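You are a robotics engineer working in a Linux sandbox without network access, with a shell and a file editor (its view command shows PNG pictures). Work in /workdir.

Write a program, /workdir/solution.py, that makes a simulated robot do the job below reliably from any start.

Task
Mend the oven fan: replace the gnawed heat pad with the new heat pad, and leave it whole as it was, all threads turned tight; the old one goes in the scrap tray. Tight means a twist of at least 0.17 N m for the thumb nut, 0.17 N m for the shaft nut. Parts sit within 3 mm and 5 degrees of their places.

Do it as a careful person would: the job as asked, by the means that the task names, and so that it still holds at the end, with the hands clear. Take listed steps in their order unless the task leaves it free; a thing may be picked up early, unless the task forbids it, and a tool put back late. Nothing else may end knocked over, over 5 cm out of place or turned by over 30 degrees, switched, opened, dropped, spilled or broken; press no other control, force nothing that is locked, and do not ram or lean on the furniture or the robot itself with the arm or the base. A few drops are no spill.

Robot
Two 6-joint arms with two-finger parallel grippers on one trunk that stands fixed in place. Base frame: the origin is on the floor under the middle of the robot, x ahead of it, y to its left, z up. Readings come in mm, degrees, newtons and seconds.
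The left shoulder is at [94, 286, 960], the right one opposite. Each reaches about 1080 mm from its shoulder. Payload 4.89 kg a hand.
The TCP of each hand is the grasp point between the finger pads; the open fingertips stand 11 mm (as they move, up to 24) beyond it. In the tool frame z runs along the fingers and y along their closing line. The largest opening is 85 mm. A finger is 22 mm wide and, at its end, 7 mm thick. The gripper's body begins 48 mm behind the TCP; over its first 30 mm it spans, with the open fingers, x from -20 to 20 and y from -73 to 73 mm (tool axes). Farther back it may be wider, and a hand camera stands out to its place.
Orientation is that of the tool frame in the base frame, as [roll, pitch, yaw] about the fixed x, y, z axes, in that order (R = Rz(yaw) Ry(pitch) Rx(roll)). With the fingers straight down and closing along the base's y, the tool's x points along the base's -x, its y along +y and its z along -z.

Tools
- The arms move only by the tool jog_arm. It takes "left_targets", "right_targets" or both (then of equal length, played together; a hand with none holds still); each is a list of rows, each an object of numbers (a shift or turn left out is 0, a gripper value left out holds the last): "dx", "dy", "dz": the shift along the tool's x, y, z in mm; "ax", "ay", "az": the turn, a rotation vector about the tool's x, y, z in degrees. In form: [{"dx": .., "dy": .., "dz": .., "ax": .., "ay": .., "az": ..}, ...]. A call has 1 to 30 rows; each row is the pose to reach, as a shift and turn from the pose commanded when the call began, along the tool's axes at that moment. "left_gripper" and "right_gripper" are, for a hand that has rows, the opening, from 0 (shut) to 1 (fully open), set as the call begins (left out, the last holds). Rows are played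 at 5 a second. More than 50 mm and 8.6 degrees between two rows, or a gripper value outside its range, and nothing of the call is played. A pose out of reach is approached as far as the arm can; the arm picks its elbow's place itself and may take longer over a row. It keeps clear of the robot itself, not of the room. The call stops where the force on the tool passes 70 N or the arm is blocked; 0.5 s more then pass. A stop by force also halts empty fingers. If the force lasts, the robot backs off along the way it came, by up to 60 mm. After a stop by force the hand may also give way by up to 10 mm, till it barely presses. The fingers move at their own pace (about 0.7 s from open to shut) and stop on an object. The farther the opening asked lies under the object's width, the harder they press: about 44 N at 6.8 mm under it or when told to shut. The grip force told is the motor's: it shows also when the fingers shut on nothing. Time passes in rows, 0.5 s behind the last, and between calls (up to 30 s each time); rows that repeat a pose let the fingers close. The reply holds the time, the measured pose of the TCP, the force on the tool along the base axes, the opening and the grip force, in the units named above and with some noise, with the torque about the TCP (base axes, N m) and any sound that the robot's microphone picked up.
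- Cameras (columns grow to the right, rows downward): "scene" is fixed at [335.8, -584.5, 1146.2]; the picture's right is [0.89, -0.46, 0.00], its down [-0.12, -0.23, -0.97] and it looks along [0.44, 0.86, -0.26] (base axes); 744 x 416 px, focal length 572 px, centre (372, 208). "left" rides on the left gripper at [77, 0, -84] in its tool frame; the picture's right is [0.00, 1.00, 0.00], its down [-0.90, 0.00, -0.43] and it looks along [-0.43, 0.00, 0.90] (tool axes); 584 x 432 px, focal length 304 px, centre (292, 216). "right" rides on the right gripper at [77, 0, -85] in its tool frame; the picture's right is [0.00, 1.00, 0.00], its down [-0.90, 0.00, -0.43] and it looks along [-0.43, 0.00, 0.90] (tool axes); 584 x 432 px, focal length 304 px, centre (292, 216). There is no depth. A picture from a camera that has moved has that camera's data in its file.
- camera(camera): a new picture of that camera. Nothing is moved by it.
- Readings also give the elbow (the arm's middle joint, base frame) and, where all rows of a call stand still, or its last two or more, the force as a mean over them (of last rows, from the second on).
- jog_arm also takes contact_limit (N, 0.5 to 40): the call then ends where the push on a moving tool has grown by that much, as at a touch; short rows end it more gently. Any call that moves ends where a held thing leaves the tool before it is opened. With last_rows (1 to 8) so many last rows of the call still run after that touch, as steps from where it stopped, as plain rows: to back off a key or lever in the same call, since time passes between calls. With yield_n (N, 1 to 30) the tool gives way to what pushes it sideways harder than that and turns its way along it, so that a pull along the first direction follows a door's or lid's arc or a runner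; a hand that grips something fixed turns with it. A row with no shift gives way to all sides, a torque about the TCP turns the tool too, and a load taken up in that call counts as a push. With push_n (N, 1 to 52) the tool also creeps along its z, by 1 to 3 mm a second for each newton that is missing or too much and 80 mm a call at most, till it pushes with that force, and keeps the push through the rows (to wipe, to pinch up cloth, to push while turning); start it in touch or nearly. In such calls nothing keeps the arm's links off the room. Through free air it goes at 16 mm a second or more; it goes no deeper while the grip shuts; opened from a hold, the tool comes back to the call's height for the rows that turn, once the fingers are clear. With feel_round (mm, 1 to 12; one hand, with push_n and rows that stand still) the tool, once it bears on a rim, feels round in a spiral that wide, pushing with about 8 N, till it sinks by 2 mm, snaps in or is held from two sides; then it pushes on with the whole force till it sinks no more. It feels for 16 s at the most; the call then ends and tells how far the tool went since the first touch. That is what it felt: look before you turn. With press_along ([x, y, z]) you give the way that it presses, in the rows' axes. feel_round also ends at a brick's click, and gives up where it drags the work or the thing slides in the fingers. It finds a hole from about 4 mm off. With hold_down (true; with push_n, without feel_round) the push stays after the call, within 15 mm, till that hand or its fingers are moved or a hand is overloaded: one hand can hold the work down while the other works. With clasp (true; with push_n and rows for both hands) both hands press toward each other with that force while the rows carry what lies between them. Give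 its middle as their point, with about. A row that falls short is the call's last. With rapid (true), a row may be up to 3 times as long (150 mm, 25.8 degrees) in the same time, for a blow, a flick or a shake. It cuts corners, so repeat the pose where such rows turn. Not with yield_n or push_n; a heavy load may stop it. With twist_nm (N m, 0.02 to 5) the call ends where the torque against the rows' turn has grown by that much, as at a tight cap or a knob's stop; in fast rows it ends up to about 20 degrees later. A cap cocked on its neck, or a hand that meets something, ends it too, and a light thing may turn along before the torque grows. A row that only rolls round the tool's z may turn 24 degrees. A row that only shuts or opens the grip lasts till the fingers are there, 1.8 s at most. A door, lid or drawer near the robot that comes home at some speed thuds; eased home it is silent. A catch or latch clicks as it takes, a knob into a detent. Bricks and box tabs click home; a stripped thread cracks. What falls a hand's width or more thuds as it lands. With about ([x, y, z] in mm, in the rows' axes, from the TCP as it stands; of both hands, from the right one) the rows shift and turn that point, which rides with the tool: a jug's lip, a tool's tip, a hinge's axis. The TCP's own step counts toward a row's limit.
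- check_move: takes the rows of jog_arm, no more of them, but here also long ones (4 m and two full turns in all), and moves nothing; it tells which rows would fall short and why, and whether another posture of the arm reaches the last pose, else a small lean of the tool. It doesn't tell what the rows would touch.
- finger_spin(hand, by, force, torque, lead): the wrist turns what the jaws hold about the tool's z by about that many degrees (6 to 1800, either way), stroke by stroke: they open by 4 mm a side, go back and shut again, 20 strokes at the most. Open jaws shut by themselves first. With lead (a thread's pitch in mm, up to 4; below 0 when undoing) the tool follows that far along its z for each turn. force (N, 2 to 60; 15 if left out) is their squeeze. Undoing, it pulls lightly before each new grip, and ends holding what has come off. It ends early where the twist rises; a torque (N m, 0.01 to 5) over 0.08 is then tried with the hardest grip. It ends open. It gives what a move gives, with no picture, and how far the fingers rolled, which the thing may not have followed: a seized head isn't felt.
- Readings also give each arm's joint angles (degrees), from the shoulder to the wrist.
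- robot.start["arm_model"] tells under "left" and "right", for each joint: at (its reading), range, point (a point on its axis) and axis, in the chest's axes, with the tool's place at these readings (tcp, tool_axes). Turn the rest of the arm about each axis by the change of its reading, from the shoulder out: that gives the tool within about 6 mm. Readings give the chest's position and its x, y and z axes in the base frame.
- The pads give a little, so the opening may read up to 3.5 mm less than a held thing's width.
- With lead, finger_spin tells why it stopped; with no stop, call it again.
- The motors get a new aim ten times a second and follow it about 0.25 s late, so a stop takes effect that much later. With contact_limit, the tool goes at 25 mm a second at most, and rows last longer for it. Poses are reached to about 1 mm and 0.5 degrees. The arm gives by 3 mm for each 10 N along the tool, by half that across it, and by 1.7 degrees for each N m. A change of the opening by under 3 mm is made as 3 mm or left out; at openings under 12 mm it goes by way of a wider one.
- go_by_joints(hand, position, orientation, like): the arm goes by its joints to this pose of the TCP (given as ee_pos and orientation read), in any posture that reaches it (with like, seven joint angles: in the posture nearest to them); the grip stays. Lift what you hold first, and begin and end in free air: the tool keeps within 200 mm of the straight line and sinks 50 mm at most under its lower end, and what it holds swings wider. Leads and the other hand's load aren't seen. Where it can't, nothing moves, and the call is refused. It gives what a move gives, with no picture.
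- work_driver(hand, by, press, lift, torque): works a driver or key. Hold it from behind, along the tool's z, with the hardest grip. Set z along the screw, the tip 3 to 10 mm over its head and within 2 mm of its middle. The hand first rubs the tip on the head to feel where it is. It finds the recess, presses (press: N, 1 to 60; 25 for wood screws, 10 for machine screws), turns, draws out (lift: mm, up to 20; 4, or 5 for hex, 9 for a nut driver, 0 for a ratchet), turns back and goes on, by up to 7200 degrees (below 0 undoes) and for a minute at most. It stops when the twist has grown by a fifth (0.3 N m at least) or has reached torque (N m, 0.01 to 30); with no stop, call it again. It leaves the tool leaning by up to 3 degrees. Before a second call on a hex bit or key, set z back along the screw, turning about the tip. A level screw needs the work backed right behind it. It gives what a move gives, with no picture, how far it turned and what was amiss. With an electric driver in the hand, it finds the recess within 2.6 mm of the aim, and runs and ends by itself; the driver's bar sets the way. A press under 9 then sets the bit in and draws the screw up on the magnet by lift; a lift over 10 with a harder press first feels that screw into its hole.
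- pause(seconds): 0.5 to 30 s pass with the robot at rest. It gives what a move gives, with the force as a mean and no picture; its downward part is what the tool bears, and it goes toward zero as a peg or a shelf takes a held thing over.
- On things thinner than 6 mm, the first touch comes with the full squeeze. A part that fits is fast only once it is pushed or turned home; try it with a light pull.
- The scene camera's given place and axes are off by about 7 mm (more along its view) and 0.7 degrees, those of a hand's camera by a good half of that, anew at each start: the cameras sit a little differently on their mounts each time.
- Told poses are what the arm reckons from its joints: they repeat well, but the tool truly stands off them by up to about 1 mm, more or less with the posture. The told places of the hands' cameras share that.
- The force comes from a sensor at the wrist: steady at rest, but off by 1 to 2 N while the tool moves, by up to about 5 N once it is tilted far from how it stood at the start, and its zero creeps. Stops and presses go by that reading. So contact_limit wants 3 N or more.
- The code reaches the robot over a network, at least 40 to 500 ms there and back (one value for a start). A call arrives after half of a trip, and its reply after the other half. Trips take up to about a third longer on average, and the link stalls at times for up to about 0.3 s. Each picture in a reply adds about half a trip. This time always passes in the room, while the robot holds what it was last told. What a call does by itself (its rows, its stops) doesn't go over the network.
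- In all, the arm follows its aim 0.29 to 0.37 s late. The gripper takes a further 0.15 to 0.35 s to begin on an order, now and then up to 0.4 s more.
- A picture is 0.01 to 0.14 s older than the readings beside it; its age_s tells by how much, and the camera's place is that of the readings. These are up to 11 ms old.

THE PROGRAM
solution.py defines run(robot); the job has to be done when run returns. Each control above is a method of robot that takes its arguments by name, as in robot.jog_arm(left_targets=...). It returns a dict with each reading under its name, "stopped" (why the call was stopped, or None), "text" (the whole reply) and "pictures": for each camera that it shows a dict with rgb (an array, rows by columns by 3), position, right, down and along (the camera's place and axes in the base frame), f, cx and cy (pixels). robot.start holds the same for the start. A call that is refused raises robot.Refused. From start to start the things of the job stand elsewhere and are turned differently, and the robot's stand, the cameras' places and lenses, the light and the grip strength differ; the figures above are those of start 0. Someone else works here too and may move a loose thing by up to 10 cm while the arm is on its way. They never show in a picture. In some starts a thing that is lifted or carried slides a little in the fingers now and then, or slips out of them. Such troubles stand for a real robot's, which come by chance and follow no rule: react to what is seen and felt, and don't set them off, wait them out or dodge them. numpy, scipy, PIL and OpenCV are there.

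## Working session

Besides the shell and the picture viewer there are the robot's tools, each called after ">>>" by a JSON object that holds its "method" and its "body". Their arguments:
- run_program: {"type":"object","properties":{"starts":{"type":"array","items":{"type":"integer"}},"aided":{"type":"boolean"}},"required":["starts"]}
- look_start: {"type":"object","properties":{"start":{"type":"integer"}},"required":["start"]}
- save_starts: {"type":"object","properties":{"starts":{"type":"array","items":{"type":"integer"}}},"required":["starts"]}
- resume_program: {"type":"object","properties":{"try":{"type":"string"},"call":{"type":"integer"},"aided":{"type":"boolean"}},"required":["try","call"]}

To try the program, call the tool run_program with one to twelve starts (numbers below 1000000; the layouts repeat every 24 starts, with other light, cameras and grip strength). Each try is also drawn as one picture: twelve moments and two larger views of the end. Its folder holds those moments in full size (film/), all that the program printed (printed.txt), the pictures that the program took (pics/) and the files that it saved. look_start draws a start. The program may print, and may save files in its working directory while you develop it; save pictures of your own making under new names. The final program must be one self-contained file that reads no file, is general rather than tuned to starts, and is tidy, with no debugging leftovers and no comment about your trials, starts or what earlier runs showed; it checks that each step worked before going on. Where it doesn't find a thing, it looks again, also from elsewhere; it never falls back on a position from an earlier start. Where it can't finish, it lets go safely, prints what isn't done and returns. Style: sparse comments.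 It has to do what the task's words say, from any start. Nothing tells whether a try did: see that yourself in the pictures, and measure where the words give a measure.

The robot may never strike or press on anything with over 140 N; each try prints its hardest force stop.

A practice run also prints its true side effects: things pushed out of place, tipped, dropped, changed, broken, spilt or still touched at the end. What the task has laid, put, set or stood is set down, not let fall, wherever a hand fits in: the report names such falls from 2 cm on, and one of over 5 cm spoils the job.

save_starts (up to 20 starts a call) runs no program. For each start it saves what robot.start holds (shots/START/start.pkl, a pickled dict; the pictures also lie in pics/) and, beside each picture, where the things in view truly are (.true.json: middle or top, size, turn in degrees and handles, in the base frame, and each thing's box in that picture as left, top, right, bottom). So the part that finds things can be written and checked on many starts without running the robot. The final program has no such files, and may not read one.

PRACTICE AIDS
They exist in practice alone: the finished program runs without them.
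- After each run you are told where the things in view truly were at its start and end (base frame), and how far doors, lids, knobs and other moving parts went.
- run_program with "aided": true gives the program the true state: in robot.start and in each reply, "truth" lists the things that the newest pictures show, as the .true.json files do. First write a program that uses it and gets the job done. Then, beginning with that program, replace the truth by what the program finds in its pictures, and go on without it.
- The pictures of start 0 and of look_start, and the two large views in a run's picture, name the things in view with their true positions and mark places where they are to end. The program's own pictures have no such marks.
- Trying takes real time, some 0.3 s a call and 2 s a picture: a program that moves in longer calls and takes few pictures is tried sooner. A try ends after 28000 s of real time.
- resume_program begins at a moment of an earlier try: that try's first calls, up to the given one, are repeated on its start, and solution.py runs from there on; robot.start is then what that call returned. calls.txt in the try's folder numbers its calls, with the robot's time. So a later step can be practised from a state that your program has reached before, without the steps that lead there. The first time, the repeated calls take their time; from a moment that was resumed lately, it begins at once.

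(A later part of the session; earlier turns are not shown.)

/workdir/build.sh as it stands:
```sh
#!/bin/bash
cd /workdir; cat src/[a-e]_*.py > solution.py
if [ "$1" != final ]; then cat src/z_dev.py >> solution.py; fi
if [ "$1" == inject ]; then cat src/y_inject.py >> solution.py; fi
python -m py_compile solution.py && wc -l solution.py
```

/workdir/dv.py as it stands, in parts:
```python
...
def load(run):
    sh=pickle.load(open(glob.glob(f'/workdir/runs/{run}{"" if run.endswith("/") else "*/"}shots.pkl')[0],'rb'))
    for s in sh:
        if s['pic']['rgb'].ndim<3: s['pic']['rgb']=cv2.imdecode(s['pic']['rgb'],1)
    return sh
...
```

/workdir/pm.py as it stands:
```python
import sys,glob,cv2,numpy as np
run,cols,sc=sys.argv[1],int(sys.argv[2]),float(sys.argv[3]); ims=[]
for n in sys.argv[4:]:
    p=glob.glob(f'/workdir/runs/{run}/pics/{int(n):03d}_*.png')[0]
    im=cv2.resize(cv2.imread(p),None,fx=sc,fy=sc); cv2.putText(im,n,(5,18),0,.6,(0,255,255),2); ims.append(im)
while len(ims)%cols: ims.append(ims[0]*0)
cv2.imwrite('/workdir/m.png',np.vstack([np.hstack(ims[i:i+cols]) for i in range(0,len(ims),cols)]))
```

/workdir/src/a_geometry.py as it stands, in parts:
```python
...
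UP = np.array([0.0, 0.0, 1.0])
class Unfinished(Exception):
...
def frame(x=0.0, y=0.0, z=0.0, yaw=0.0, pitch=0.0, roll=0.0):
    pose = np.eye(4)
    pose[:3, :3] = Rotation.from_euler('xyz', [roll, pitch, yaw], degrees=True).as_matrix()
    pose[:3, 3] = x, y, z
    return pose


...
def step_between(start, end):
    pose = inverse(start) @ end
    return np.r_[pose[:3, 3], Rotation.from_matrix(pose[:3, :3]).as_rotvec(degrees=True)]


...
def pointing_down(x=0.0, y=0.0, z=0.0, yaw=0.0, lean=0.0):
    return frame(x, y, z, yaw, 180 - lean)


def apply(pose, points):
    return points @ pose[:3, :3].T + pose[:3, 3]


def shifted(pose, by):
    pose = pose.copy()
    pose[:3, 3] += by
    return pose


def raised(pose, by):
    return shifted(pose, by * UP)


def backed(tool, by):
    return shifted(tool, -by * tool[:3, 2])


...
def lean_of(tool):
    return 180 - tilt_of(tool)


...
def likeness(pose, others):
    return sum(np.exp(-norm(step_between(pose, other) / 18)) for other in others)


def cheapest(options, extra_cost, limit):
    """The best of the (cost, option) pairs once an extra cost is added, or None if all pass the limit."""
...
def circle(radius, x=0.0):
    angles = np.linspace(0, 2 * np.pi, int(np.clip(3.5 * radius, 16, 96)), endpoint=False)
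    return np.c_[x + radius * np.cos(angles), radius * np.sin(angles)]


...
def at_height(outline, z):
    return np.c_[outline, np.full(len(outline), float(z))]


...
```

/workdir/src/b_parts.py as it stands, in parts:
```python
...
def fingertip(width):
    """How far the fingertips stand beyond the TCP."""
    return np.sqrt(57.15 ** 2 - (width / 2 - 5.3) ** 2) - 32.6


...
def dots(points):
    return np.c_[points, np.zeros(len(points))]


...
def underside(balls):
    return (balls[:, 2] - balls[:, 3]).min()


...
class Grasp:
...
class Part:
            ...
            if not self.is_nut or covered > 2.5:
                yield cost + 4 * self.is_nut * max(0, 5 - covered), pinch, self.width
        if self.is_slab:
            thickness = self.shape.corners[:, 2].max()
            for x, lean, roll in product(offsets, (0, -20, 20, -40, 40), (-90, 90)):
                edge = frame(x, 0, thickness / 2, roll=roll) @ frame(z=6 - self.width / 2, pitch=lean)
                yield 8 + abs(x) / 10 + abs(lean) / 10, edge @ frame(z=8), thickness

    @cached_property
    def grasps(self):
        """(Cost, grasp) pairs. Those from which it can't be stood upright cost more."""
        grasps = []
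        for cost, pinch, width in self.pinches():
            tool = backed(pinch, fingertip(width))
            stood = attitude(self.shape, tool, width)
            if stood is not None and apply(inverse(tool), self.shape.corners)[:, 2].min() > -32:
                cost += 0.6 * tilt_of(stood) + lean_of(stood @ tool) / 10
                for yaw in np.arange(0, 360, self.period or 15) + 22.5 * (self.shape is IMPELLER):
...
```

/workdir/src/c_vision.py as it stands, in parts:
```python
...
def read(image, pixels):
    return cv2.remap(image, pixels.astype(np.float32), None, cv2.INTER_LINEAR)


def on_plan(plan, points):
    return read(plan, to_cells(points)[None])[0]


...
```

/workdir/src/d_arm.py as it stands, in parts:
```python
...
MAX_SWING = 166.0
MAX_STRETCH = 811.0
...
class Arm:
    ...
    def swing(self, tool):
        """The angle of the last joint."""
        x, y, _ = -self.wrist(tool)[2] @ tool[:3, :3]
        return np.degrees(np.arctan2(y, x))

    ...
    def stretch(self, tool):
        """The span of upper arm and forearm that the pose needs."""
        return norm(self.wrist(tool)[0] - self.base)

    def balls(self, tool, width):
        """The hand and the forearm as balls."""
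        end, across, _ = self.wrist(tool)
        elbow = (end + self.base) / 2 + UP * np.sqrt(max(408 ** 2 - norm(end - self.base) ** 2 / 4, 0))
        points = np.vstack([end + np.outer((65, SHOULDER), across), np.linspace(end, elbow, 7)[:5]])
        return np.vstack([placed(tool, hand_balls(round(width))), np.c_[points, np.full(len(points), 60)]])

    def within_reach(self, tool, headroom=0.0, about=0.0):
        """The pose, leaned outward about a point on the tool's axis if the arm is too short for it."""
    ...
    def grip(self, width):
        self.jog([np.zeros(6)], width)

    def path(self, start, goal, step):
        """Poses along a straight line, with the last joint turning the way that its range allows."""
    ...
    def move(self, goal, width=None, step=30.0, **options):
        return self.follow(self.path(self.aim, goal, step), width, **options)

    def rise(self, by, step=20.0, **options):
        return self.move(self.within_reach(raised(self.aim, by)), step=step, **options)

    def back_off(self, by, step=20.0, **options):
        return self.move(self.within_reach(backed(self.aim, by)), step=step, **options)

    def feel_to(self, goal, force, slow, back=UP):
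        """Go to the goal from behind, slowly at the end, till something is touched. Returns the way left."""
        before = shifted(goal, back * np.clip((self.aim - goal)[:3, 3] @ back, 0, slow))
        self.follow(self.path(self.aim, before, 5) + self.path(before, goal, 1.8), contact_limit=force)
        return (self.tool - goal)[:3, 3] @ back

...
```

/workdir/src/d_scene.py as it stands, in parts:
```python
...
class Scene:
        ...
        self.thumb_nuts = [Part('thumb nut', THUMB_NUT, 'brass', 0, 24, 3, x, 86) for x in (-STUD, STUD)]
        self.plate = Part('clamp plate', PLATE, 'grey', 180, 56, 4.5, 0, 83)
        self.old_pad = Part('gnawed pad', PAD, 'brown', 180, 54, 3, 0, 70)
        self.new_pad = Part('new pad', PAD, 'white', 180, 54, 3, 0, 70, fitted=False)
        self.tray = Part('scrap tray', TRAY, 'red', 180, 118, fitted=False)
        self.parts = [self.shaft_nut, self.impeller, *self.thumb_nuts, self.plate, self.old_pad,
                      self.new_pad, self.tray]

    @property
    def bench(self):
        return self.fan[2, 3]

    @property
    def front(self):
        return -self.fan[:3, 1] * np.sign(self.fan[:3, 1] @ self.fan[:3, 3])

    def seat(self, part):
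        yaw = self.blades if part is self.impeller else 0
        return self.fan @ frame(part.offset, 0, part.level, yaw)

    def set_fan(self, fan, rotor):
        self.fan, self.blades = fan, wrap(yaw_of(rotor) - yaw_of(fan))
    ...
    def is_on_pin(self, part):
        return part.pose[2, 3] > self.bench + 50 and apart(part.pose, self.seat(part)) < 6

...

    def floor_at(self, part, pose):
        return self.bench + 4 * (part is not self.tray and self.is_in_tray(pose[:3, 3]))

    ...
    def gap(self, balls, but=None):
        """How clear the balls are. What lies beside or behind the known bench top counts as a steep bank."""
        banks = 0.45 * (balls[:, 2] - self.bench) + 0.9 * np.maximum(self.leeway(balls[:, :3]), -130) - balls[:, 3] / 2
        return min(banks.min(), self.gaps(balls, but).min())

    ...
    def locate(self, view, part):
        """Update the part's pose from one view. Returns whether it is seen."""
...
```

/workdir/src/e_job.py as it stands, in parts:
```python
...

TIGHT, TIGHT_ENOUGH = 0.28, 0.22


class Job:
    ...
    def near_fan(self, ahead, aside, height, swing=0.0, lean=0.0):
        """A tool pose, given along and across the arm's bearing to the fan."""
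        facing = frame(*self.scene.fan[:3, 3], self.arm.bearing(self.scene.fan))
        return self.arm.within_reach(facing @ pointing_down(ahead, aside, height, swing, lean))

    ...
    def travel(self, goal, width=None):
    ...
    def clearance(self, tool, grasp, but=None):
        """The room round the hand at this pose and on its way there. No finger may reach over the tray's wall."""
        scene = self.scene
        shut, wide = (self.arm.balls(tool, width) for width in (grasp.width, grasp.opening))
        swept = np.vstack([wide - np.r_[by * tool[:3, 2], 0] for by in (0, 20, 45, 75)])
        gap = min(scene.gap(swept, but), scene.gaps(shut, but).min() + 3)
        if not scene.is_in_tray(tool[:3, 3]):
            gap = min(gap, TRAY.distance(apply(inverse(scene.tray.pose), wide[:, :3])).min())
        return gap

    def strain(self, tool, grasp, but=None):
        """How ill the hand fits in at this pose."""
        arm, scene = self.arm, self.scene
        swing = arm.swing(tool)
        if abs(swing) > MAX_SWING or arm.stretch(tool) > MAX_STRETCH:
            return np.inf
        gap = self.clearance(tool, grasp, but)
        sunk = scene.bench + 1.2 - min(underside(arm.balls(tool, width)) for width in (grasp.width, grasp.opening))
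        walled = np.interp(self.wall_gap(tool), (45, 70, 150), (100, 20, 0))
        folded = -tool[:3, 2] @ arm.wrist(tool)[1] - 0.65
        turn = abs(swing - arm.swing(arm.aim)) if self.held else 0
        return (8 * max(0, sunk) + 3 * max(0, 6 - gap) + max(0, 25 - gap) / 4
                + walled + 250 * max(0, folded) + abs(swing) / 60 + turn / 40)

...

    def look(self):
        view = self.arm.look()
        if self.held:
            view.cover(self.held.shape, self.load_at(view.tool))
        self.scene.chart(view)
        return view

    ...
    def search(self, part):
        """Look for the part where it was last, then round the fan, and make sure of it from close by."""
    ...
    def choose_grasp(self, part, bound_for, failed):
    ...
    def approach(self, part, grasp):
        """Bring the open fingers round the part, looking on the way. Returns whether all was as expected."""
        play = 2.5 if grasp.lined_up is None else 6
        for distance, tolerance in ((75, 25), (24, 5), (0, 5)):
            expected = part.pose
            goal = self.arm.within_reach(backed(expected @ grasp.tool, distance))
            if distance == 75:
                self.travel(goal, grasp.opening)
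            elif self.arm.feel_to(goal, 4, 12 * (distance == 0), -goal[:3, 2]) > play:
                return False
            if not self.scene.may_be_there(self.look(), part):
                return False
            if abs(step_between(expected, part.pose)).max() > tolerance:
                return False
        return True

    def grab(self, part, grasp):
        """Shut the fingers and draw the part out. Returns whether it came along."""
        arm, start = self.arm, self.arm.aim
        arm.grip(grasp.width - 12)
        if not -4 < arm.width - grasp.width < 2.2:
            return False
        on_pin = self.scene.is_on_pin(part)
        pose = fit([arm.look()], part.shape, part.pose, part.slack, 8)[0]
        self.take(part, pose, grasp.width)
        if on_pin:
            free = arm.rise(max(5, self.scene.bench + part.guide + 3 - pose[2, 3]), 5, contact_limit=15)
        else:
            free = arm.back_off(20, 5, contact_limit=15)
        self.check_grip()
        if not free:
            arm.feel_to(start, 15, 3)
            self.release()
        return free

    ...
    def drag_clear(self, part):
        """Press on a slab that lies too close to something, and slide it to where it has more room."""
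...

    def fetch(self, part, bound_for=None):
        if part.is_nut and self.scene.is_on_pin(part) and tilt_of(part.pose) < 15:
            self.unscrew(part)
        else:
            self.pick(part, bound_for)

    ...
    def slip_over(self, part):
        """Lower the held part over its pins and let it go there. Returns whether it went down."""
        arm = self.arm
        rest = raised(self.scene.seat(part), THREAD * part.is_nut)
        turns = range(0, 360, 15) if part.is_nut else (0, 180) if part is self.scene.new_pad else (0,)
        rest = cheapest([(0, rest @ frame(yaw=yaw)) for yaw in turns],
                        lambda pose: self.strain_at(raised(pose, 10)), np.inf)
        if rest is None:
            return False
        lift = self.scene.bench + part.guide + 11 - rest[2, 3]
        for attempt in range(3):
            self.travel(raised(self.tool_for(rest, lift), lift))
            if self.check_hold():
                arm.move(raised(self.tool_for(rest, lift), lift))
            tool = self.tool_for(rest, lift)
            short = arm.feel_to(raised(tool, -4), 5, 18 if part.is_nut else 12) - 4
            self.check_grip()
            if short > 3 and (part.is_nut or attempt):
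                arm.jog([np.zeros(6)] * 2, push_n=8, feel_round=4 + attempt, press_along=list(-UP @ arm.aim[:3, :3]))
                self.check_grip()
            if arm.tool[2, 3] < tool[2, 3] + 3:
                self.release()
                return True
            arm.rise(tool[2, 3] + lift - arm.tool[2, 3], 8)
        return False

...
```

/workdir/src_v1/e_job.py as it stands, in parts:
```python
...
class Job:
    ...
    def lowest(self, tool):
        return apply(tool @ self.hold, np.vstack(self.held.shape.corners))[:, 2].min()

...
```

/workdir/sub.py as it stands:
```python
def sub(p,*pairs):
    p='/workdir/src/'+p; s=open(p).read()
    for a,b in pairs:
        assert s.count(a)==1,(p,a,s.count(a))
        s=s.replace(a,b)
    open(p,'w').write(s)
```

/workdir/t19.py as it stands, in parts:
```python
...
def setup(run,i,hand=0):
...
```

View /workdir/m.png

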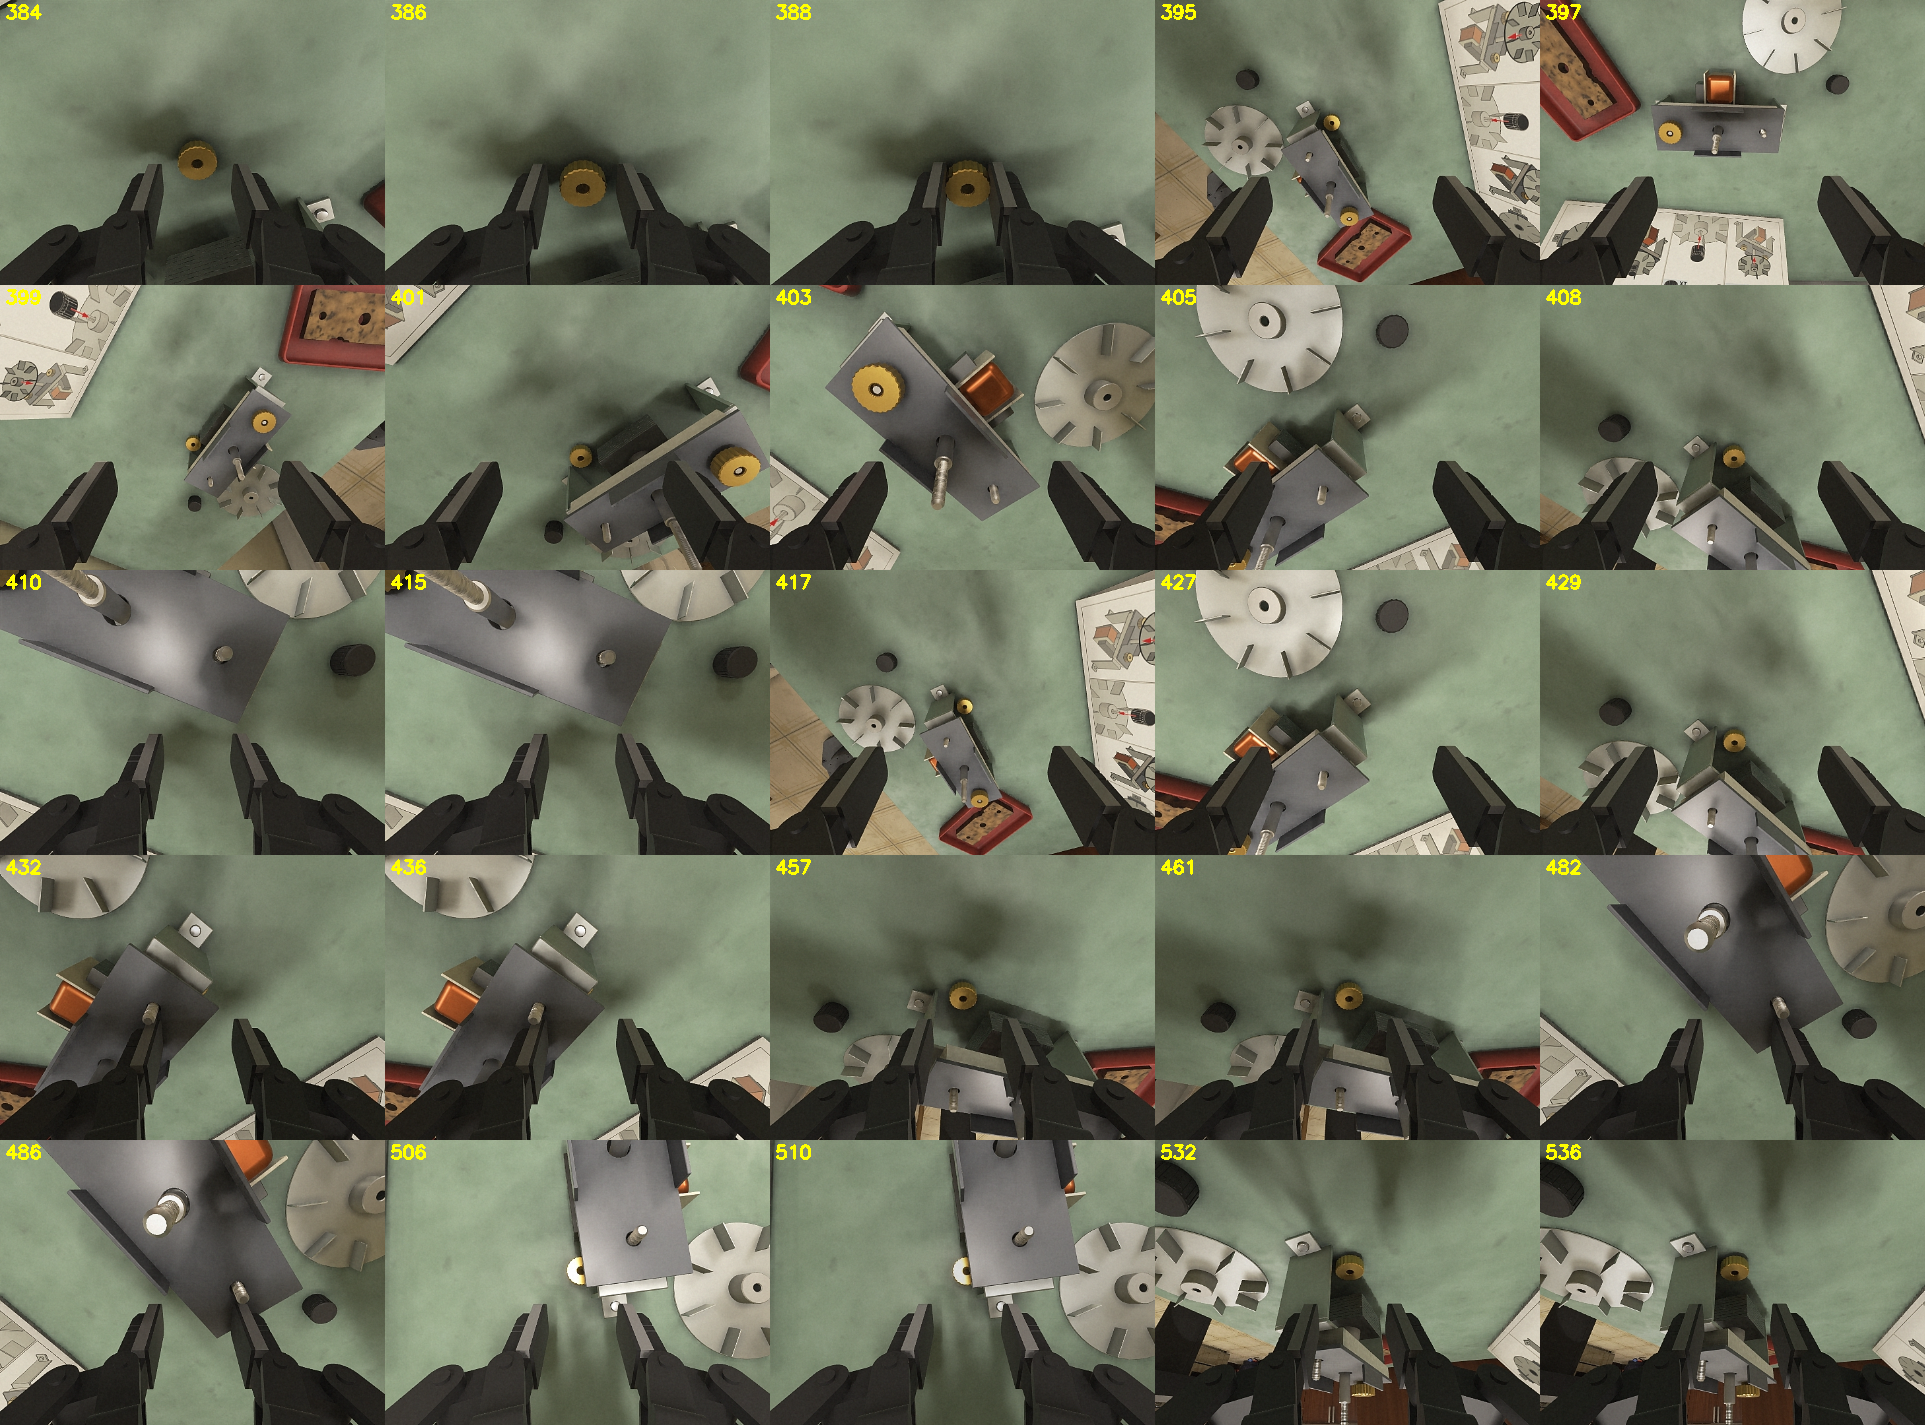

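```bash
cd /workdir && python pm.py 042_start480007 3 0.8 259 264 265; cat dv.py; ls -d runs/*start10 runs/*start34 runs/*start58 runs/*start106; grep -l "Job(" t*.py | tr '\n' ' '; cat t27.py
```

```text
import pickle,glob,sys,time
import numpy as np,cv2
np.set_printoptions(suppress=True,precision=2,linewidth=220)
import os
exec(''.join(open(f).read() for f in sorted(glob.glob('/workdir/src/[a-e]_*.py'))))
M0=twist(np.array([-2.81,-2.5,-1.88,-.04,-.15,-.05]))
def load(run):
    sh=pickle.load(open(glob.glob(f'/workdir/runs/{run}{"" if run.endswith("/") else "*/"}shots.pkl')[0],'rb'))
    for s in sh:
        if s['pic']['rgb'].ndim<3: s['pic']['rgb']=cv2.imdecode(s['pic']['rgb'],1)
    return sh
def mkview(s,mount=None):
    mount=s.get('mount',np.eye(4)) if mount is None else mount
    T=np.eye(4); T[:3,:3]=s['R']; T[:3,3]=s['p']
    return View(s['pic'],T,s['w'],mount)
def draw(view,items=(),k=2,crop=None,mask=True,text=''):
    im=cv2.resize(view.image[:,:,::-1],None,fx=k,fy=k,interpolation=cv2.INTER_CUBIC)
    im=np.ascontiguousarray(np.clip((np.clip(im,0,255)/255)**0.7*255,0,255).astype('uint8'))
    if mask:
        cs,_=cv2.findContours(cv2.resize((view.clear<0.5).astype('uint8'),None,fx=k,fy=k,interpolation=cv2.INTER_NEAREST),cv2.RETR_LIST,cv2.CHAIN_APPROX_NONE); cv2.drawContours(im,cs,-1,(255,128,0),1)
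    allp=[]
    for shape,pose in items:
        pts,_=shape.edges(apply(inverse(pose),view.camera[:3,3]))
        uv=(view.project(apply(pose,pts))+0.5)*k-0.5; allp.append(uv)
        for u in uv: cv2.circle(im,tuple(int(round(np.clip(x,-9999,9999)*16)) for x in u),14,(0,0,255),-1,cv2.LINE_AA,4)
    if crop:
        c=(np.vstack(allp).min(0)+np.vstack(allp).max(0))/2 if allp else np.array(im.shape[1::-1])/2
        im=cv2.getRectSubPix(im,crop,tuple(map(float,np.round(c)+0.5*(1-np.array(crop)%2))))
    cv2.putText(im,text,(5,16),0,0.5,(0,255,255),1)
    return im
def sheet(ims,cols,name='/workdir/m.png'):
    ims=list(ims)
    while len(ims)%cols: ims.append(ims[0]*0)
    cv2.imwrite(name,np.vstack([np.hstack(ims[i:i+cols]) for i in range(0,len(ims),cols)]))
runs/015_start34
runs/020_start10
runs/023_start58
runs/030_start34
runs/037_start106
t12.py t13.py t14.py t17.py t19.py from t9 import *
ims=[]
for run in sorted(glob.glob('runs/027*'))+sorted(glob.glob('runs/036*'))[:2]:
    im=cv2.imread(run+'/free.png'); log=open(run+'/log.txt').read()
    fx,fy=map(float,re.search(r'fan <(\S+) (\S+)',log).groups())
    im=cv2.resize(im,None,fx=2,fy=2,interpolation=cv2.INTER_NEAREST); seen=set()
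    for m in re.finditer(r'choose_spot (.+?) \(.*-> <(\S+) (\S+)',log):
        if m[1] in seen: continue
        seen.add(m[1]); c=(to_cells([float(m[2]),float(m[3])])*2).astype(int)
        cv2.circle(im,tuple(map(int,c)),50 if m[1]=='impeller' else 10,{'i':(0,0,255),'s':(0,0,0),'t':(0,160,255),'c':(255,0,0)}.get(m[1][0],(0,255,0)),2)
    c=(to_cells([fx,fy])*2).astype(int); cv2.circle(im,tuple(map(int,c)),6,(255,0,255),-1)
    ims.append(cv2.getRectSubPix(im,(450,700),tuple(map(float,c))))
sheet(ims,4)
```

View /workdir/m.png

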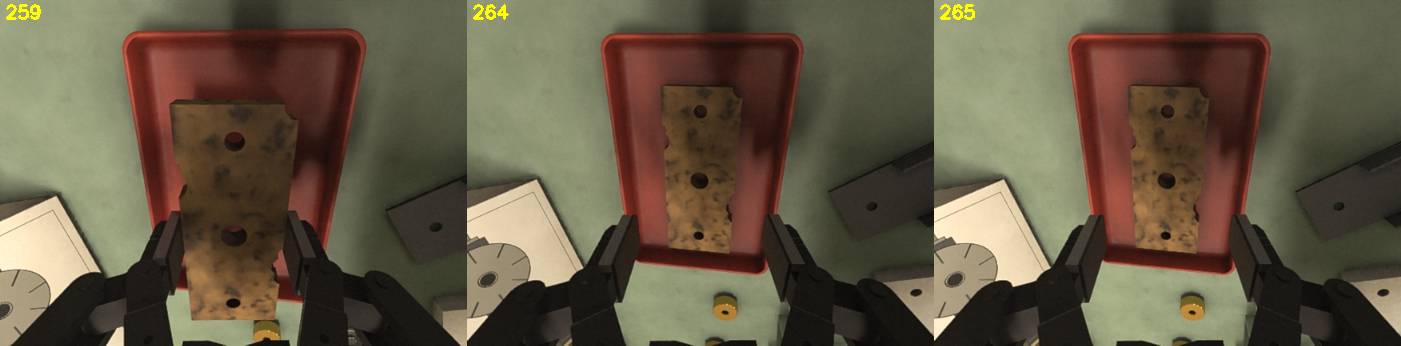

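```bash
cd /workdir && cat t19.py; echo; cat src/x_drag.py src/y_inject.py; sed -n 345,362p src/e_job.py; cat runs/042_start480010/pics/410_left.json; ls shots | tr '\n' ' '
```

```text
# dry run: routes near the wall, grasps beside the tray
from t9 import *
exec(open('src/e_job.py').read())
def f(x): return f"<{x[0,3]:.0f} {x[1,3]:.0f} {x[2,3]:.0f} y{yaw_of(x):.0f} t{tilt_of(x):.0f}>"
def setup(run,i,hand=0):
    class R: start=pickle.load(open('/workdir/shots/3/start.pkl','rb'))
    job=Job(R); job.arm=job.arms[hand]
    sh=load(run+'/'); sc=job.scene; sc.fan=sh[i]['fan']
    for k in range(3,i+1):
        if sh[k]['fan'] is None or sh[k]['poses'][0] is None and sh[k]['poses'][1] is None: 
            for p,q in zip(sc.parts,sh[14]['poses']): p.pose=q
        else:
            for p,q in zip(sc.parts,sh[k]['poses']): p.pose=q
        sc.chart(mkview(sh[k],sh[i]['mount']))
    return job,sh
if __name__=='__main__':
    job,sh=setup('028_start29',55); sc=job.scene; arm=job.arm; part=sc.old_pad
    g=job.choose_grasp(part,None,[]); tool=part.pose@g.tool; print(f(tool),job.clearance(tool,g,part))
    arm.aim=arm.tool=tool; job.take(part,part.pose,g.width); arm.aim=arm.tool=backed(tool,20)
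    failed=[]
    for k in range(3):
        spot=job.choose_spot(part,failed); failed.append(spot@job.grasp.tool); t0=time.time(); r=job.route(job.tool_for(raised(spot,38),0),g.width)
        print(f(spot),len(r),round(time.time()-t0,1),'gaps',[round(job.wall_gap(p)) for p in r],'swings',[round(arm.swing(p)) for p in r])
    job,sh=setup('028_start30',63); sc=job.scene; arm=job.arm; part=sc.old_pad
    g=job.choose_grasp(part,None,[]); tool=part.pose@g.tool; print(f(tool),g.opening,job.clearance(tool,g,part),job.strain(tool,g,part))
    room = depth_in(tidied(sc.top, 1, 15) & ~sc.taken(0, part)); outline = apply(part.pose, part.shape.rim)
    print([(way.round(),[on_plan(room, outline + k * way).min().round() for k in (1,4)]) for way in at_height(circle(10), 0)[::3]])


# ---- experiment: lay the new pad against the tray, then pick it up ----
def _steps(self):
    scene, arm = self.scene, self.arm
    def beside():
        arm = self.arm; part = scene.new_pad
        self.fetch(part)
        tray = scene.tray.pose
        spots = [tray @ frame(0, s * (59 + 27 + 32), 0, yaw) for s in (-1, 1) for yaw in (0, 180)]
        spot = min(spots, key=lambda p: self.strain_at(p) - on_plan(scene.inland, p[None, :3, 3])[0] / 5)
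        self.set_down(spot)
        way = (tray - part.pose)[:3, 3] * (1, 1, 0); way *= 29 / norm(way)
        top = apply(part.pose, part.shape.middle)
        tool = arm.within_reach(pointing_down(*top + UP * fingertip(0), yaw_of(part.pose) + 90), 40)
        tool = arm.swung(tool, wrap(arm.swing(tool), 180))
        self.travel(raised(tool, 40), 0)
        arm.feel_to(raised(tool, -3), 4, 20)
        arm.move(shifted(arm.aim, way), step=3, push_n=7)
        arm.rise(40)
        self.search(part)
        self.fetch(part)
        self.park(part)
    return [('survey', self.survey), ('beside', beside)]
Job.steps = _steps
_wrap(Job, 'drag_clear', True)

# ---- injected drops (development only) ----
_travel = Job.travel
_DROPS = {}
def _travel2(self, goal, width=None):
    arm = self.arm
    if 'rng' not in _DROPS: _DROPS['rng'] = np.random.default_rng(int(abs(self.arms[0].home[:3, 3] @ (1000, 100, 10) + self.arms[1].home[:3, 3] @ (7, 70, 700))) + SEED)
    rng = _DROPS['rng']
    if self.held:
        route = self.route(goal, arm.width)
        key = self.held, _S.get('phase')
        if len(route) > 7 and key not in _DROPS and rng.random() < CHANCE.get(self.held.name, 0.35):
            _DROPS[key] = True
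            k = rng.integers(1, len(route) - 4)
            arm.follow(route[:k])
            w = self.grasp.width
            _log('INJECT', self.held.name, _fmt(self.load_at(arm.tool)))
            arm.follow([route[k - 1]] + route[k:k + 3], w + 12)
            arm.grip(w - 12)
            self.check_grip()
    return _travel(self, goal, width)
Job.travel = _travel2
_persist = Job.persist
def _persist2(self, step, part):
    _S['phase'] = step.__name__ + str(self.scene.old_pad.fitted)
    return _persist(self, step, part)
Job.persist = _persist2
SEED, CHANCE = 0, {'impeller': 0.2}
        return self.held is part

    def drag_clear(self, part):
        """Press on a slab that lies too close to something, and slide it to where it has more room."""
        arm, scene = self.arm, self.scene
        outline = apply(part.pose, part.shape.rim + part.shape.middle)

        def room(way):
            points = np.vstack([outline + share * way for share in (0.3, 0.6, 1)])
            return np.minimum(scene.gaps(dots(points), part), on_plan(scene.inland, points)).sum()

        way, shut = max(at_height(circle(36), 0), key=room), Grasp(None, 0, 0)
        tips = [(abs(x) / 8, pointing_down(*apply(part.pose, part.shape.middle + (x, 0, 0)), yaw))
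                for x, yaw in product((0, -30, 30), range(0, 360, 30))]
        tool = cheapest([(cost, arm.within_reach(backed(tip, fingertip(0)), 40, fingertip(0))) for cost, tip in tips],
                        lambda tool: self.strain(tool, shut, part) + self.strain(shifted(tool, way), shut, part), 200)
        if tool is not None:
            self.travel(raised(tool, 40), 0)
{"position": [870.4, 336.5, 939.0], "right": [-0.3839, 0.9233, 0.0005], "down": [0.8955, 0.3722, 0.2438], "along": [0.225, 0.094, -0.9699], "f": 304.2, "cx": 292.0, "cy": 216.0, "age_s": 0.038}0 1 10 11 12 13 14 15 16 17 18 19 2 20 21 22 23 3 4 5 6 7 8 9 
```

```bash
cd /workdir && grep -n "refit\|slip_over" runs/023_start58/log.txt | head -20; python - <<'EOF'
from t19 import *
sh=load('023_start58/')
for i,s in enumerate(sh): print(i,s['tag'],s['held'],end=' | ')
EOF
nproc; grep -h "identify thumb\|identify shaft" runs/*/log.txt | awk '{$1="";$2="";print}' | sed 's/(view[^)]*)//' | cut -c1-200 | tail -70
```

```text
90:  562.5 #225  refit new pad
101:  604.1 #242    slip_over new pad
106:  617.6 #248  refit clamp plate
113:  641.2 #258    slip_over clamp plate
118:  653.7 #264  refit thumb nut-52
125:  676.7 #274    slip_over thumb nut-52
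134:  808.2 #326  refit thumb nut+52
141:  824.9 #335    slip_over thumb nut+52
150:  951.3 #386  refit impeller
157:  970.0 #395    slip_over impeller
162:  982.3 #401  refit shaft nut
169:  998.8 #410    slip_over shaft nut
0 #2 None | 1 #5 None | 2 #7 None | 3 #9 None | 4 #11 None | 5 #13 None | 6 #15 None | 7 #17 None | 8 #19 None | 9 #21 None | 10 #23 None | 11 #25 None | 12 #27 None | 13 #66 None | 14 #69 0 | 15 #74 None | 16 #76 None | 17 #78 None | 18 #80 None | 19 #82 None | 20 #85 1 | 21 #90 None | 22 #92 None | 23 #94 None | 24 #96 None | 25 #136 None | 26 #138 3 | 27 #143 None | 28 #183 None | 29 #185 2 | 30 #190 None | 31 #192 None | 32 #194 None | 33 #196 None | 34 #198 None | 35 #201 4 | 36 #206 None | 37 #208 None | 38 #210 None | 39 #212 None | 40 #214 None | 41 #217 5 | 42 #219 5 | 43 #224 None | 44 #225 None | 45 #227 None | 46 #229 None | 47 #232 None | 48 #235 None | 49 #237 None | 50 #239 None | 51 #241 None | 52 #244 6 | 53 #248 None | 54 #251 None | 55 #253 None | 56 #255 None | 57 #257 None | 58 #260 4 | 59 #264 None | 60 #267 None | 61 #269 None | 62 #271 None | 63 #273 None | 64 #276 2 | 65 #326 None | 66 #328 None | 67 #330 None | 68 #332 None | 69 #334 None | 70 #337 3 | 71 #386 None | 72 #388 None | 73 #390 None | 74 #392 None | 75 #394 None | 76 #397 1 | 77 #401 None | 78 #403 None | 79 #405 None | 80 #407 None | 81 #409 None | 82 #412 0 | 83 #470 None | 2
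```

```bash
cd /workdir && grep -h "identify" runs/*/log.txt | grep -i " nut" | head -5; python - <<'EOF'
import re,glob,numpy as np
for f in sorted(glob.glob('/workdir/runs/*/log.txt')):
    L=open(f).read().split('\n'); fan=None; out=[]; armed=False
    for l in L:
        m=re.search(r'fan <(\S+) (\S+) (\S+) y(\S+)',l)
        if m: fan=[float(x) for x in m.groups()]
        if re.search(r'nut.* slipped|REST .*nut',l): armed=True
        m=re.search(r'identify .*\) (thumb nut|shaft nut)\S* <.*-> True <(\S+) (\S+) (\S+) y\S+ t(\S+)>',l)
        if m and fan and armed:
            a=np.radians(fan[3]); d=np.array([float(m[2])-fan[0],float(m[3])-fan[1]]); x,y=d@[np.cos(a),np.sin(a)],d@[-np.sin(a),np.cos(a)]
            out.append(f'{m[1][0]}({x:.0f},{y:.0f},{float(m[4])-fan[2]:.0f},t{float(m[5]):.0f})'); armed=False
    if out: print(f.split('/')[-2],*out)
EOF
```

```text
  201.6 #80       identify (view14 view15 view16) shaft nut <904.2 469.5 829.0 y154.1 t0.0> -> True <955.1 584.4 757.6 y3.5 t180.0> 1.08 T[954.0, 585.0, 749.0] y-108.0 t180 z[740.0, 759.0]
  219.8 #88       identify (view17 view18 view19 view20) shaft nut <955.1 584.4 757.6 y3.5 t180.0> -> True <955.2 583.8 758.3 y18.7 t178.2> 1.02 T[954.0, 585.0, 749.0] y-108.0 t180 z[740.0, 759.0]
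  259.2 #103        identify (view25 view26 view27) shaft nut <954.8 584.1 758.3 y18.7 t178.2> -> True <955.2 583.9 757.6 y-12.8 t180.0> 1.08 T[954.0, 585.0, 749.0] y-108.0 t180 z[740.0, 759.0]
  277.0 #111        identify (view28 view29 view30 view31) shaft nut <955.2 583.9 757.6 y-12.8 t180.0> -> True <955.1 584.2 757.6 y11.9 t180.0> 1.04 T[954.0, 585.0, 749.0] y-108.0 t180 z[740.0, 759.0]
  361.7 #144      identify (view26 view27 view28) thumb nut+52 <779.0 443.3 778.1 y73.2 t0.0> -> True <780.1 442.6 740.4 y73.2 t0.0> 1.16 alt 0.78/t38 T[779.0, 444.0, 747.0] y66.0 t0 z[740.0, 754.0] T[868.0, 295.0, 833.0] y-90.0 t0 z[826.0, 840.0]
022_start55 s(239,-87,18,t180)
023_start55 t(97,89,0,t0)
025_start62 t(230,-101,14,t180)
028_start24 s(-0,0,134,t0) t(-98,-27,14,t180)
028_start25 s(165,-44,0,t0)
028_start26 s(-0,0,134,t0) t(-64,-20,86,t0) t(-168,19,0,t0)
028_start28 s(-150,46,0,t0)
028_start29 s(-104,90,2,t0)
028_start30 t(157,61,0,t0) t(-81,61,0,t0)
028_start31 s(-0,-0,134,t0) t(173,-45,0,t0)
030_start27 t(-132,-44,17,t0) t(22,-130,14,t180) s(-160,-136,0,t0)
030_start29 s(-105,89,0,t0)
030_start30 t(47,-18,86,t0)
030_start33 s(-19,29,121,t84)
030_start34 t(-69,-17,86,t0) t(-101,-40,0,t0) s(125,51,0,t0) s(72,54,18,t180)
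030_start35 t(-189,23,14,t180) t(283,87,0,t0) s(-67,-42,0,t0)
030_start37 t(87,-60,0,t0) t(-165,-3,14,t180)
030_start38 s(162,30,18,t180) s(163,36,18,t180)
030_start39 t(52,0,92,t0) t(81,-91,0,t0) s(86,-32,18,t180)
030_start40 s(-211,27,20,t138) t(-72,-3,85,t0) t(112,91,0,t0)
030_start41 s(0,0,134,t0) t(96,-39,12,t90)
031_start33 s(-24,7,122,t88) t(109,21,0,t0) t(49,87,0,t0) t(49,86,0,t0) t(50,73,0,t0)
031_start38 s(159,-35,0,t0)
036_start29 s(-102,88,2,t0)
036_start30 t(47,-19,86,t2) t(-75,45,0,t0) t(-108,23,14,t180) t(111,-18,14,t180) s(-106,49,13,t90)
036_start37 t(87,-61,0,t0) t(-129,-11,0,t0) s(168,-42,0,t0)
036_start38 s(117,-0,0,t0)
036_start42 s(121,-49,0,t0) t(52,0,91,t0) t(-38,105,0,t0) t(-38,106,0,t0) t(117,-15,0,t0)
```

```bash
cd /workdir && cat > t28.py <<'EOF'
from t19 import *
job,sh=setup('023_start58',66); sc=job.scene; arm=job.arm; part=sc.thumb_nuts[1]
for p in sc.parts: p.fitted=p.pose is not None and p.pose[2,3]>sc.bench+50
arm.aim=arm.tool=job.near_fan(0,0,200)
print(f(sc.fan), [p.pose is not None and f(p.pose) for p in sc.parts])
part.pose=shifted(frame(*sc.fan[:3,3]),(27,54,0)); print(apply(inverse(sc.fan),part.pose[:3,3]))
failed=[]
for k in range(6):
    t0=time.time(); g=job.choose_grasp(part,sc.seat(part),failed); tool=part.pose@g.tool; failed.append(tool)
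    print(f(tool),tool[:3,2].round(2),g.opening,'clear',round(job.clearance(tool,g,part),1),'strain',round(job.strain(tool,g,part)),'swing',round(arm.swing(tool)),round(time.time()-t0,1),
      'back75',round(sc.gap(arm.balls(arm.within_reach(backed(tool,75)),g.opening),part),1))
EOF
python t28.py
```

```text
<869 298 741 y90 t0> ['<779 433 740 y1 t0>', '<809 538 741 y-0 t0>', '<869 245 827 y90 t0>', '<959 303 741 y154 t0>', '<869 298 824 y90 t0>', '<814 87 745 y28 t0>', '<869 298 811 y90 t0>', '<814 86 741 y28 t0>']
[ 54.   -27.01   0.  ]
<905 354 771 y15 t165> [-0.25 -0.07 -0.97] 39 clear -2.7 strain 33 swing 9 24.7 back75 7.9
<896 352 768 y-60 t180> [ 0. -0. -1.] 39 clear -7.6 strain 50 swing -65 23.0 back75 -3.4
<896 352 768 y120 t180> [-0.  0. -1.] 39 clear -7.6 strain 51 swing 115 24.9 back75 -3.4
<896 352 768 y-135 t180> [-0. -0. -1.] 39 clear -7.6 strain 51 swing -140 29.4 back75 -3.4
<901 362 768 y60 t150> [-0.25 -0.43 -0.87] 39 clear -2.3 strain 32 swing 44 32.0 back75 7.1
<897 357 769 y-105 t150> [-0.13 -0.48 -0.87] 39 clear -2.6 strain 35 swing -121 33.3 back75 6.7
```

```bash
cd /workdir && cat > t29.py <<'EOF'
from t19 import *
from scipy.optimize import differential_evolution as de
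job,sh=setup('023_start58',66); sc=job.scene; arm=job.arm; part=sc.thumb_nuts[1]
for p in sc.parts: p.fitted=p.pose is not None and p.pose[2,3]>sc.bench+50
for p in (sc.impeller,sc.shaft_nut): p.pose=None
arm.aim=arm.tool=job.near_fan(0,0,200)
flank=np.linspace(4.3*UP,13.5*UP,30)
def mk(v):
    yaw,lean,roll,x,z=v
    return part.pose@frame(yaw=yaw)@pointing_down(x,0,z,lean=lean)@frame(roll=roll)
def score(v,op):
    pinch=mk(v); tool=backed(pinch,fingertip(24))
    across,_,along=apply(inverse(pinch),apply(part.pose,flank)).T
    inside=np.minimum(10-abs(across),-1-along); cov=np.sort(inside)[-9]
    g=Grasp(None,24,op)
    sunk=sc.bench+1.2-min(underside(arm.balls(tool,w)) for w in (24,op))
    pen=5*max(0,-cov)+5*max(0,sunk)+max(0,arm.stretch(tool)-MAX_STRETCH)+max(0,abs(arm.swing(tool))-MAX_SWING)
    return -job.clearance(tool,g,part)+pen
for y in map(float,sys.argv[1:]):
    part.pose=sc.fan@frame(54,y,0); part.pose=frame(*part.pose[:3,3])
    r=de(score,[(-180,180),(-60,60),(0,0),(-10,10),(2,12)],args=(31,),maxiter=35,popsize=10,seed=0,polish=False)
    print(y,round(-r.fun,1),r.x.round(1),'swing',round(arm.swing(mk(r.x))),flush=True)
EOF
(python t29.py -35 -27 -22 -16 > a.txt & python t29.py 35 27 20 12 > b.txt; wait); cat a.txt b.txt
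```

```text
-35.0 3.5 [-160.1   12.4    0.    -9.     7.9] swing -166
-27.0 -2.5 [-117.5   35.8    0.     4.9   10.9] swing -135
-22.0 -1.6 [131.8 -56.8   0.   -1.7  11. ] swing 129
-16.0 -2.1 [130.8 -48.8   0.   -5.6  11.6] swing 125
35.0 1.7 [157.  -58.3   0.   -1.   10.6] swing 158
27.0 -0.1 [166.1 -43.7   0.    0.7   8.9] swing 162
20.0 -2.0 [161.1 -51.9   0.   -0.4   9.9] swing 160
12.0 -1.9 [ 64.1 -49.3   0.   -5.2  11.1] swing 37
```

```bash
cd /workdir && cp -r src src_bak_ctx7 && cat > /tmp/e.py <<'EOF'
import sys; sys.path.insert(0,'/workdir')
from sub import sub
s=open('/workdir/src/e_job.py').read()
old=s[s.index('    def drag_clear(self, part):'):s.index('    def fetch(self')]
new='''    def drag_clear(self, part, tried):
        """Press on a part that lies too close to something, and slide it to where it has more room."""
        arm, scene, shut = self.arm, self.scene, Grasp(None, 0, 0)
        outline = apply(part.pose, part.shape.rim + part.shape.middle)
        tool = cheapest([(cost, arm.within_reach(tool, 40, fingertip(0))) for cost, tool in part.presses()],
                        lambda tool: self.strain(tool, shut, part) + 20 * likeness(tool, tried), 160)

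        def room(way):
            points = np.vstack([outline + share * way for share in (0.3, 0.6, 1)])
            gaps = np.minimum(scene.gaps(dots(points), part), on_plan(scene.inland, points))
            return gaps.mean() - self.strain(shifted(tool, way), shut, part) / 4

        if tool is not None:
            tried.append(tool)
            way, goal = max(at_height(circle(36), 0), key=room), raised(tool, -3)
            self.travel(arm.within_reach(backed(tool, APPROACH)), 0)
            if arm.feel_to(goal, 4, 20, -tool[:3, 2]) < 20:
                arm.move(shifted(arm.aim, way), step=3, push_n=7, press_along=arm.downward)
                arm.rise(4)
            arm.back_off(max(20, APPROACH + (arm.aim - tool)[:3, 3] @ tool[:3, 2]))
            self.search(part)

    def pick(self, part, bound_for):
        arm, failed, pressed = self.arm, [], []
        for attempt in range(10):
            pose, grasp = part.pose, self.choose_grasp(part, bound_for, failed)
            flat = part.is_nut or part.is_slab and abs(pose[2, 2]) > 0.8
            slides = flat and part.shape.lowest(pose) < self.scene.bench + 20 and attempt < 6
            grab = self.grab if grasp.lined_up is None else self.pry_up
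            try:
                if slides and (len(failed) > 1 or self.clearance(pose @ grasp.tool, grasp, part) < 0):
                    failed = failed[2:]
                    self.drag_clear(part, pressed)
                    continue
                if self.approach(part, grasp) and grab(part, grasp):
                    return
            except Blocked:
                failed.append(pose @ grasp.tool)
                continue
            arm.grip(grasp.opening)
            arm.back_off(max(0, APPROACH + (arm.aim - pose @ grasp.tool)[:3, 3] @ arm.aim[:3, 2]))
            if not self.scene.locate(self.look(), part) or abs(step_between(pose, part.pose)).max() < 3:
                failed.append(pose @ grasp.tool)
                self.search(part)
        raise Unfinished(f'the {part.name} could not be picked up')

'''
sub('e_job.py',(old,new),
('TIGHT, TIGHT_ENOUGH = 0.28, 0.22\n','TIGHT, TIGHT_ENOUGH = 0.28, 0.22\nAPPROACH = 75       # the last stretch toward a part, which is gone by feel\n'),
('for by in (0, 20, 45, 75)])','for by in (0, 20, 45, APPROACH)])'),
('((75, 25), (24, 5), (0, 5))','((APPROACH, 25), (24, 5), (0, 5))'),
('if distance == 75:','if distance == APPROACH:'),
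('''        gap = self.clearance(tool, grasp, but)
''','''        gap = self.clearance(tool, grasp, but)
        if but and gap < 2 and scene.gaps(arm.balls(backed(tool, APPROACH), grasp.opening)).min() < 2:
            return np.inf
'''),
('''        on_pin = self.scene.is_on_pin(part)
''','''        on_pin, tucked_in = self.scene.is_on_pin(part), part.is_nut and self.scene.is_overhung(part)
'''),
('free = arm.back_off(20, 5, contact_limit=15)','free = arm.back_off(APPROACH if tucked_in else 20, 5, contact_limit=15)'),
('press_along=list(-UP @ arm.aim[:3, :3]))','press_along=arm.downward)'),
)
sub('d_arm.py',('''    def look(self):
''','''    @property
    def downward(self):
        return list(-UP @ self.aim[:3, :3])

    def look(self):
'''))
sub('d_scene.py',('''    def floor_at(self''','''    def is_overhung(self, part):
        column = np.vstack([apply(raised(part.pose, by), part.shape.corners) for by in range(30, 131, 10)])
        return self.gaps(dots(column), part).min() < 6

    def floor_at(self'''))
sub('b_parts.py',('''    @cached_property
    def grasps(self):''','''    def presses(self):
        """Where the shut fingertips can bear on it as it lies, as (cost, tool pose)."""
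        alongs, asides, leans = ((0,), (0, 6, 12), range(0, 41, 10)) if self.is_nut else ((0, -30, 30), (0,), (0,))
        for along, aside, lean, side, yaw in product(alongs, asides, leans, (-1, 1), range(0, 360, 15)):
            x, y, z = apply(self.pose, self.shape.middle + (along, 0, 0))
            top = apply(self.pose, self.shape.corners)[:, 2].max() if self.is_nut else z
            tip = frame(x, y, top, yaw) @ pointing_down(-side * aside, lean=side * lean)
            yield abs(along) / 8 + aside / 3 + lean / 4, backed(tip, fingertip(0))

    @cached_property
    def grasps(self):'''))
EOF
python /tmp/e.py && ./build.sh && cat > t30.py <<'EOF'
from t19 import *
job,sh=setup('023_start58',66); sc=job.scene; arm=job.arm; part=sc.thumb_nuts[1]
for p in sc.parts: p.fitted=p.pose is not None and p.pose[2,3]>sc.bench+50
for p in (sc.impeller,sc.shaft_nut): p.pose=None
arm.aim=arm.tool=job.near_fan(0,0,200); shut=Grasp(None,0,0)
for xy in sys.argv[1:]:
    x,y=map(float,xy.split(',')); part.pose=frame(*(sc.fan@frame(x,y,0))[:3,3]); t0=time.time()
    tool = cheapest([(cost, arm.within_reach(tool, 40, fingertip(0))) for cost, tool in part.presses()], lambda tool: job.strain(tool, shut, part), 160)
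    if tool is None: print(xy,None); continue
    tip=apply(inverse(sc.fan),backed(tool,-fingertip(0))[:3,3])
    print(xy,'tip',tip.round(),'axis',(tool[:3,2]@sc.fan[:3,:3]).round(2),'lean',round(lean_of(tool)),'clear',round(job.clearance(tool,shut,part),1),'strain',round(job.strain(tool,shut,part)),'swing',round(arm.swing(tool)),round(time.time()-t0,1),flush=True)
EOF
(python t30.py 54,-35 54,-27 54,-20 54,-14 44,-27 62,-25 -54,-27 > a.txt & python t30.py 54,35 54,27 54,20 54,12 54,0 32,44 0,-44 > b.txt; wait); cat a.txt b.txt; sed -n 350,380p runs/042_start480010/calls.txt | tr '\n' ';'
```

```text
1885 solution.py
54,-35 tip [ 54. -47.  14.] axis [ 0.    0.17 -0.98] lean 10 clear 9.8 strain 4 swing -4 2.5
54,-27 tip [ 54. -39.  14.] axis [ 0.01  0.22 -0.98] lean 13 clear 5.2 strain 7 swing -4 3.0
54,-20 tip [ 57. -32.  14.] axis [-0.08  0.25 -0.97] lean 15 clear 0.6 strain 22 swing 9 3.0
54,-14 tip [ 54. -14.  14.] axis [-0.43  0.25 -0.87] lean 30 clear -2.9 strain 34 swing 44 2.9
44,-27 tip [ 44. -39.  14.] axis [ 0.    0.17 -0.98] lean 10 clear 2.0 strain 18 swing -4 3.0
62,-25 tip [ 65. -37.  14.] axis [-0.08  0.23 -0.97] lean 14 clear 4.2 strain 11 swing 8 3.0
-54,-27 tip [-54. -39.  14.] axis [ 0.    0.17 -0.98] lean 10 clear 2.7 strain 16 swing 3 3.2
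54,35 tip [56. 41. 14.] axis [-0.09 -0.33 -0.94] lean 20 clear 8.6 strain 4 swing -21 2.3
54,27 tip [54. 27. 14.] axis [-0.13 -0.48 -0.87] lean 30 clear 6.2 strain 5 swing -21 2.6
54,20 tip [57. 32. 14.] axis [-0.13 -0.48 -0.87] lean 30 clear 6.6 strain 5 swing -21 2.8
54,12 tip [57. 24. 14.] axis [-0.17 -0.62 -0.77] lean 40 clear 3.9 strain 12 swing -20 2.8
54,0 tip [54. 12. 14.] axis [-0.   -0.64 -0.77] lean 40 clear 1.0 strain 21 swing -5 2.8
32,44 tip [40. 52. 14.] axis [-0.35 -0.35 -0.87] lean 30 clear 9.3 strain 5 swing -54 2.7
0,-44 tip [ -2. -50.  14.] axis [ 0.05  0.16 -0.99] lean 10 clear 1.1 strain 23 swing 165 3.2
350 732.5 s jog_arm;351 732.6 s camera;352 737.0 s jog_arm;353 737.1 s camera;354 745.1 s jog_arm;355 745.2 s camera;356 748.8 s jog_arm;357 748.9 s camera;358 752.5 s jog_arm;359 752.6 s camera;360 756.3 s jog_arm;361 756.3 s camera;362 792.2 s jog_arm;363 792.3 s camera;364 795.0 s jog_arm;365 795.9 s jog_arm;366 797.0 s jog_arm;367 797.0 s camera;368 802.6 s jog_arm;369 802.7 s camera;370 807.2 s jog_arm;371 807.2 s camera;372 811.7 s jog_arm;373 811.8 s camera;374 820.6 s jog_arm;375 820.7 s camera;376 824.3 s jog_arm;377 824.4 s camera;378 828.0 s jog_arm;379 828.1 s camera;380 831.8 s jog_arm;
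```

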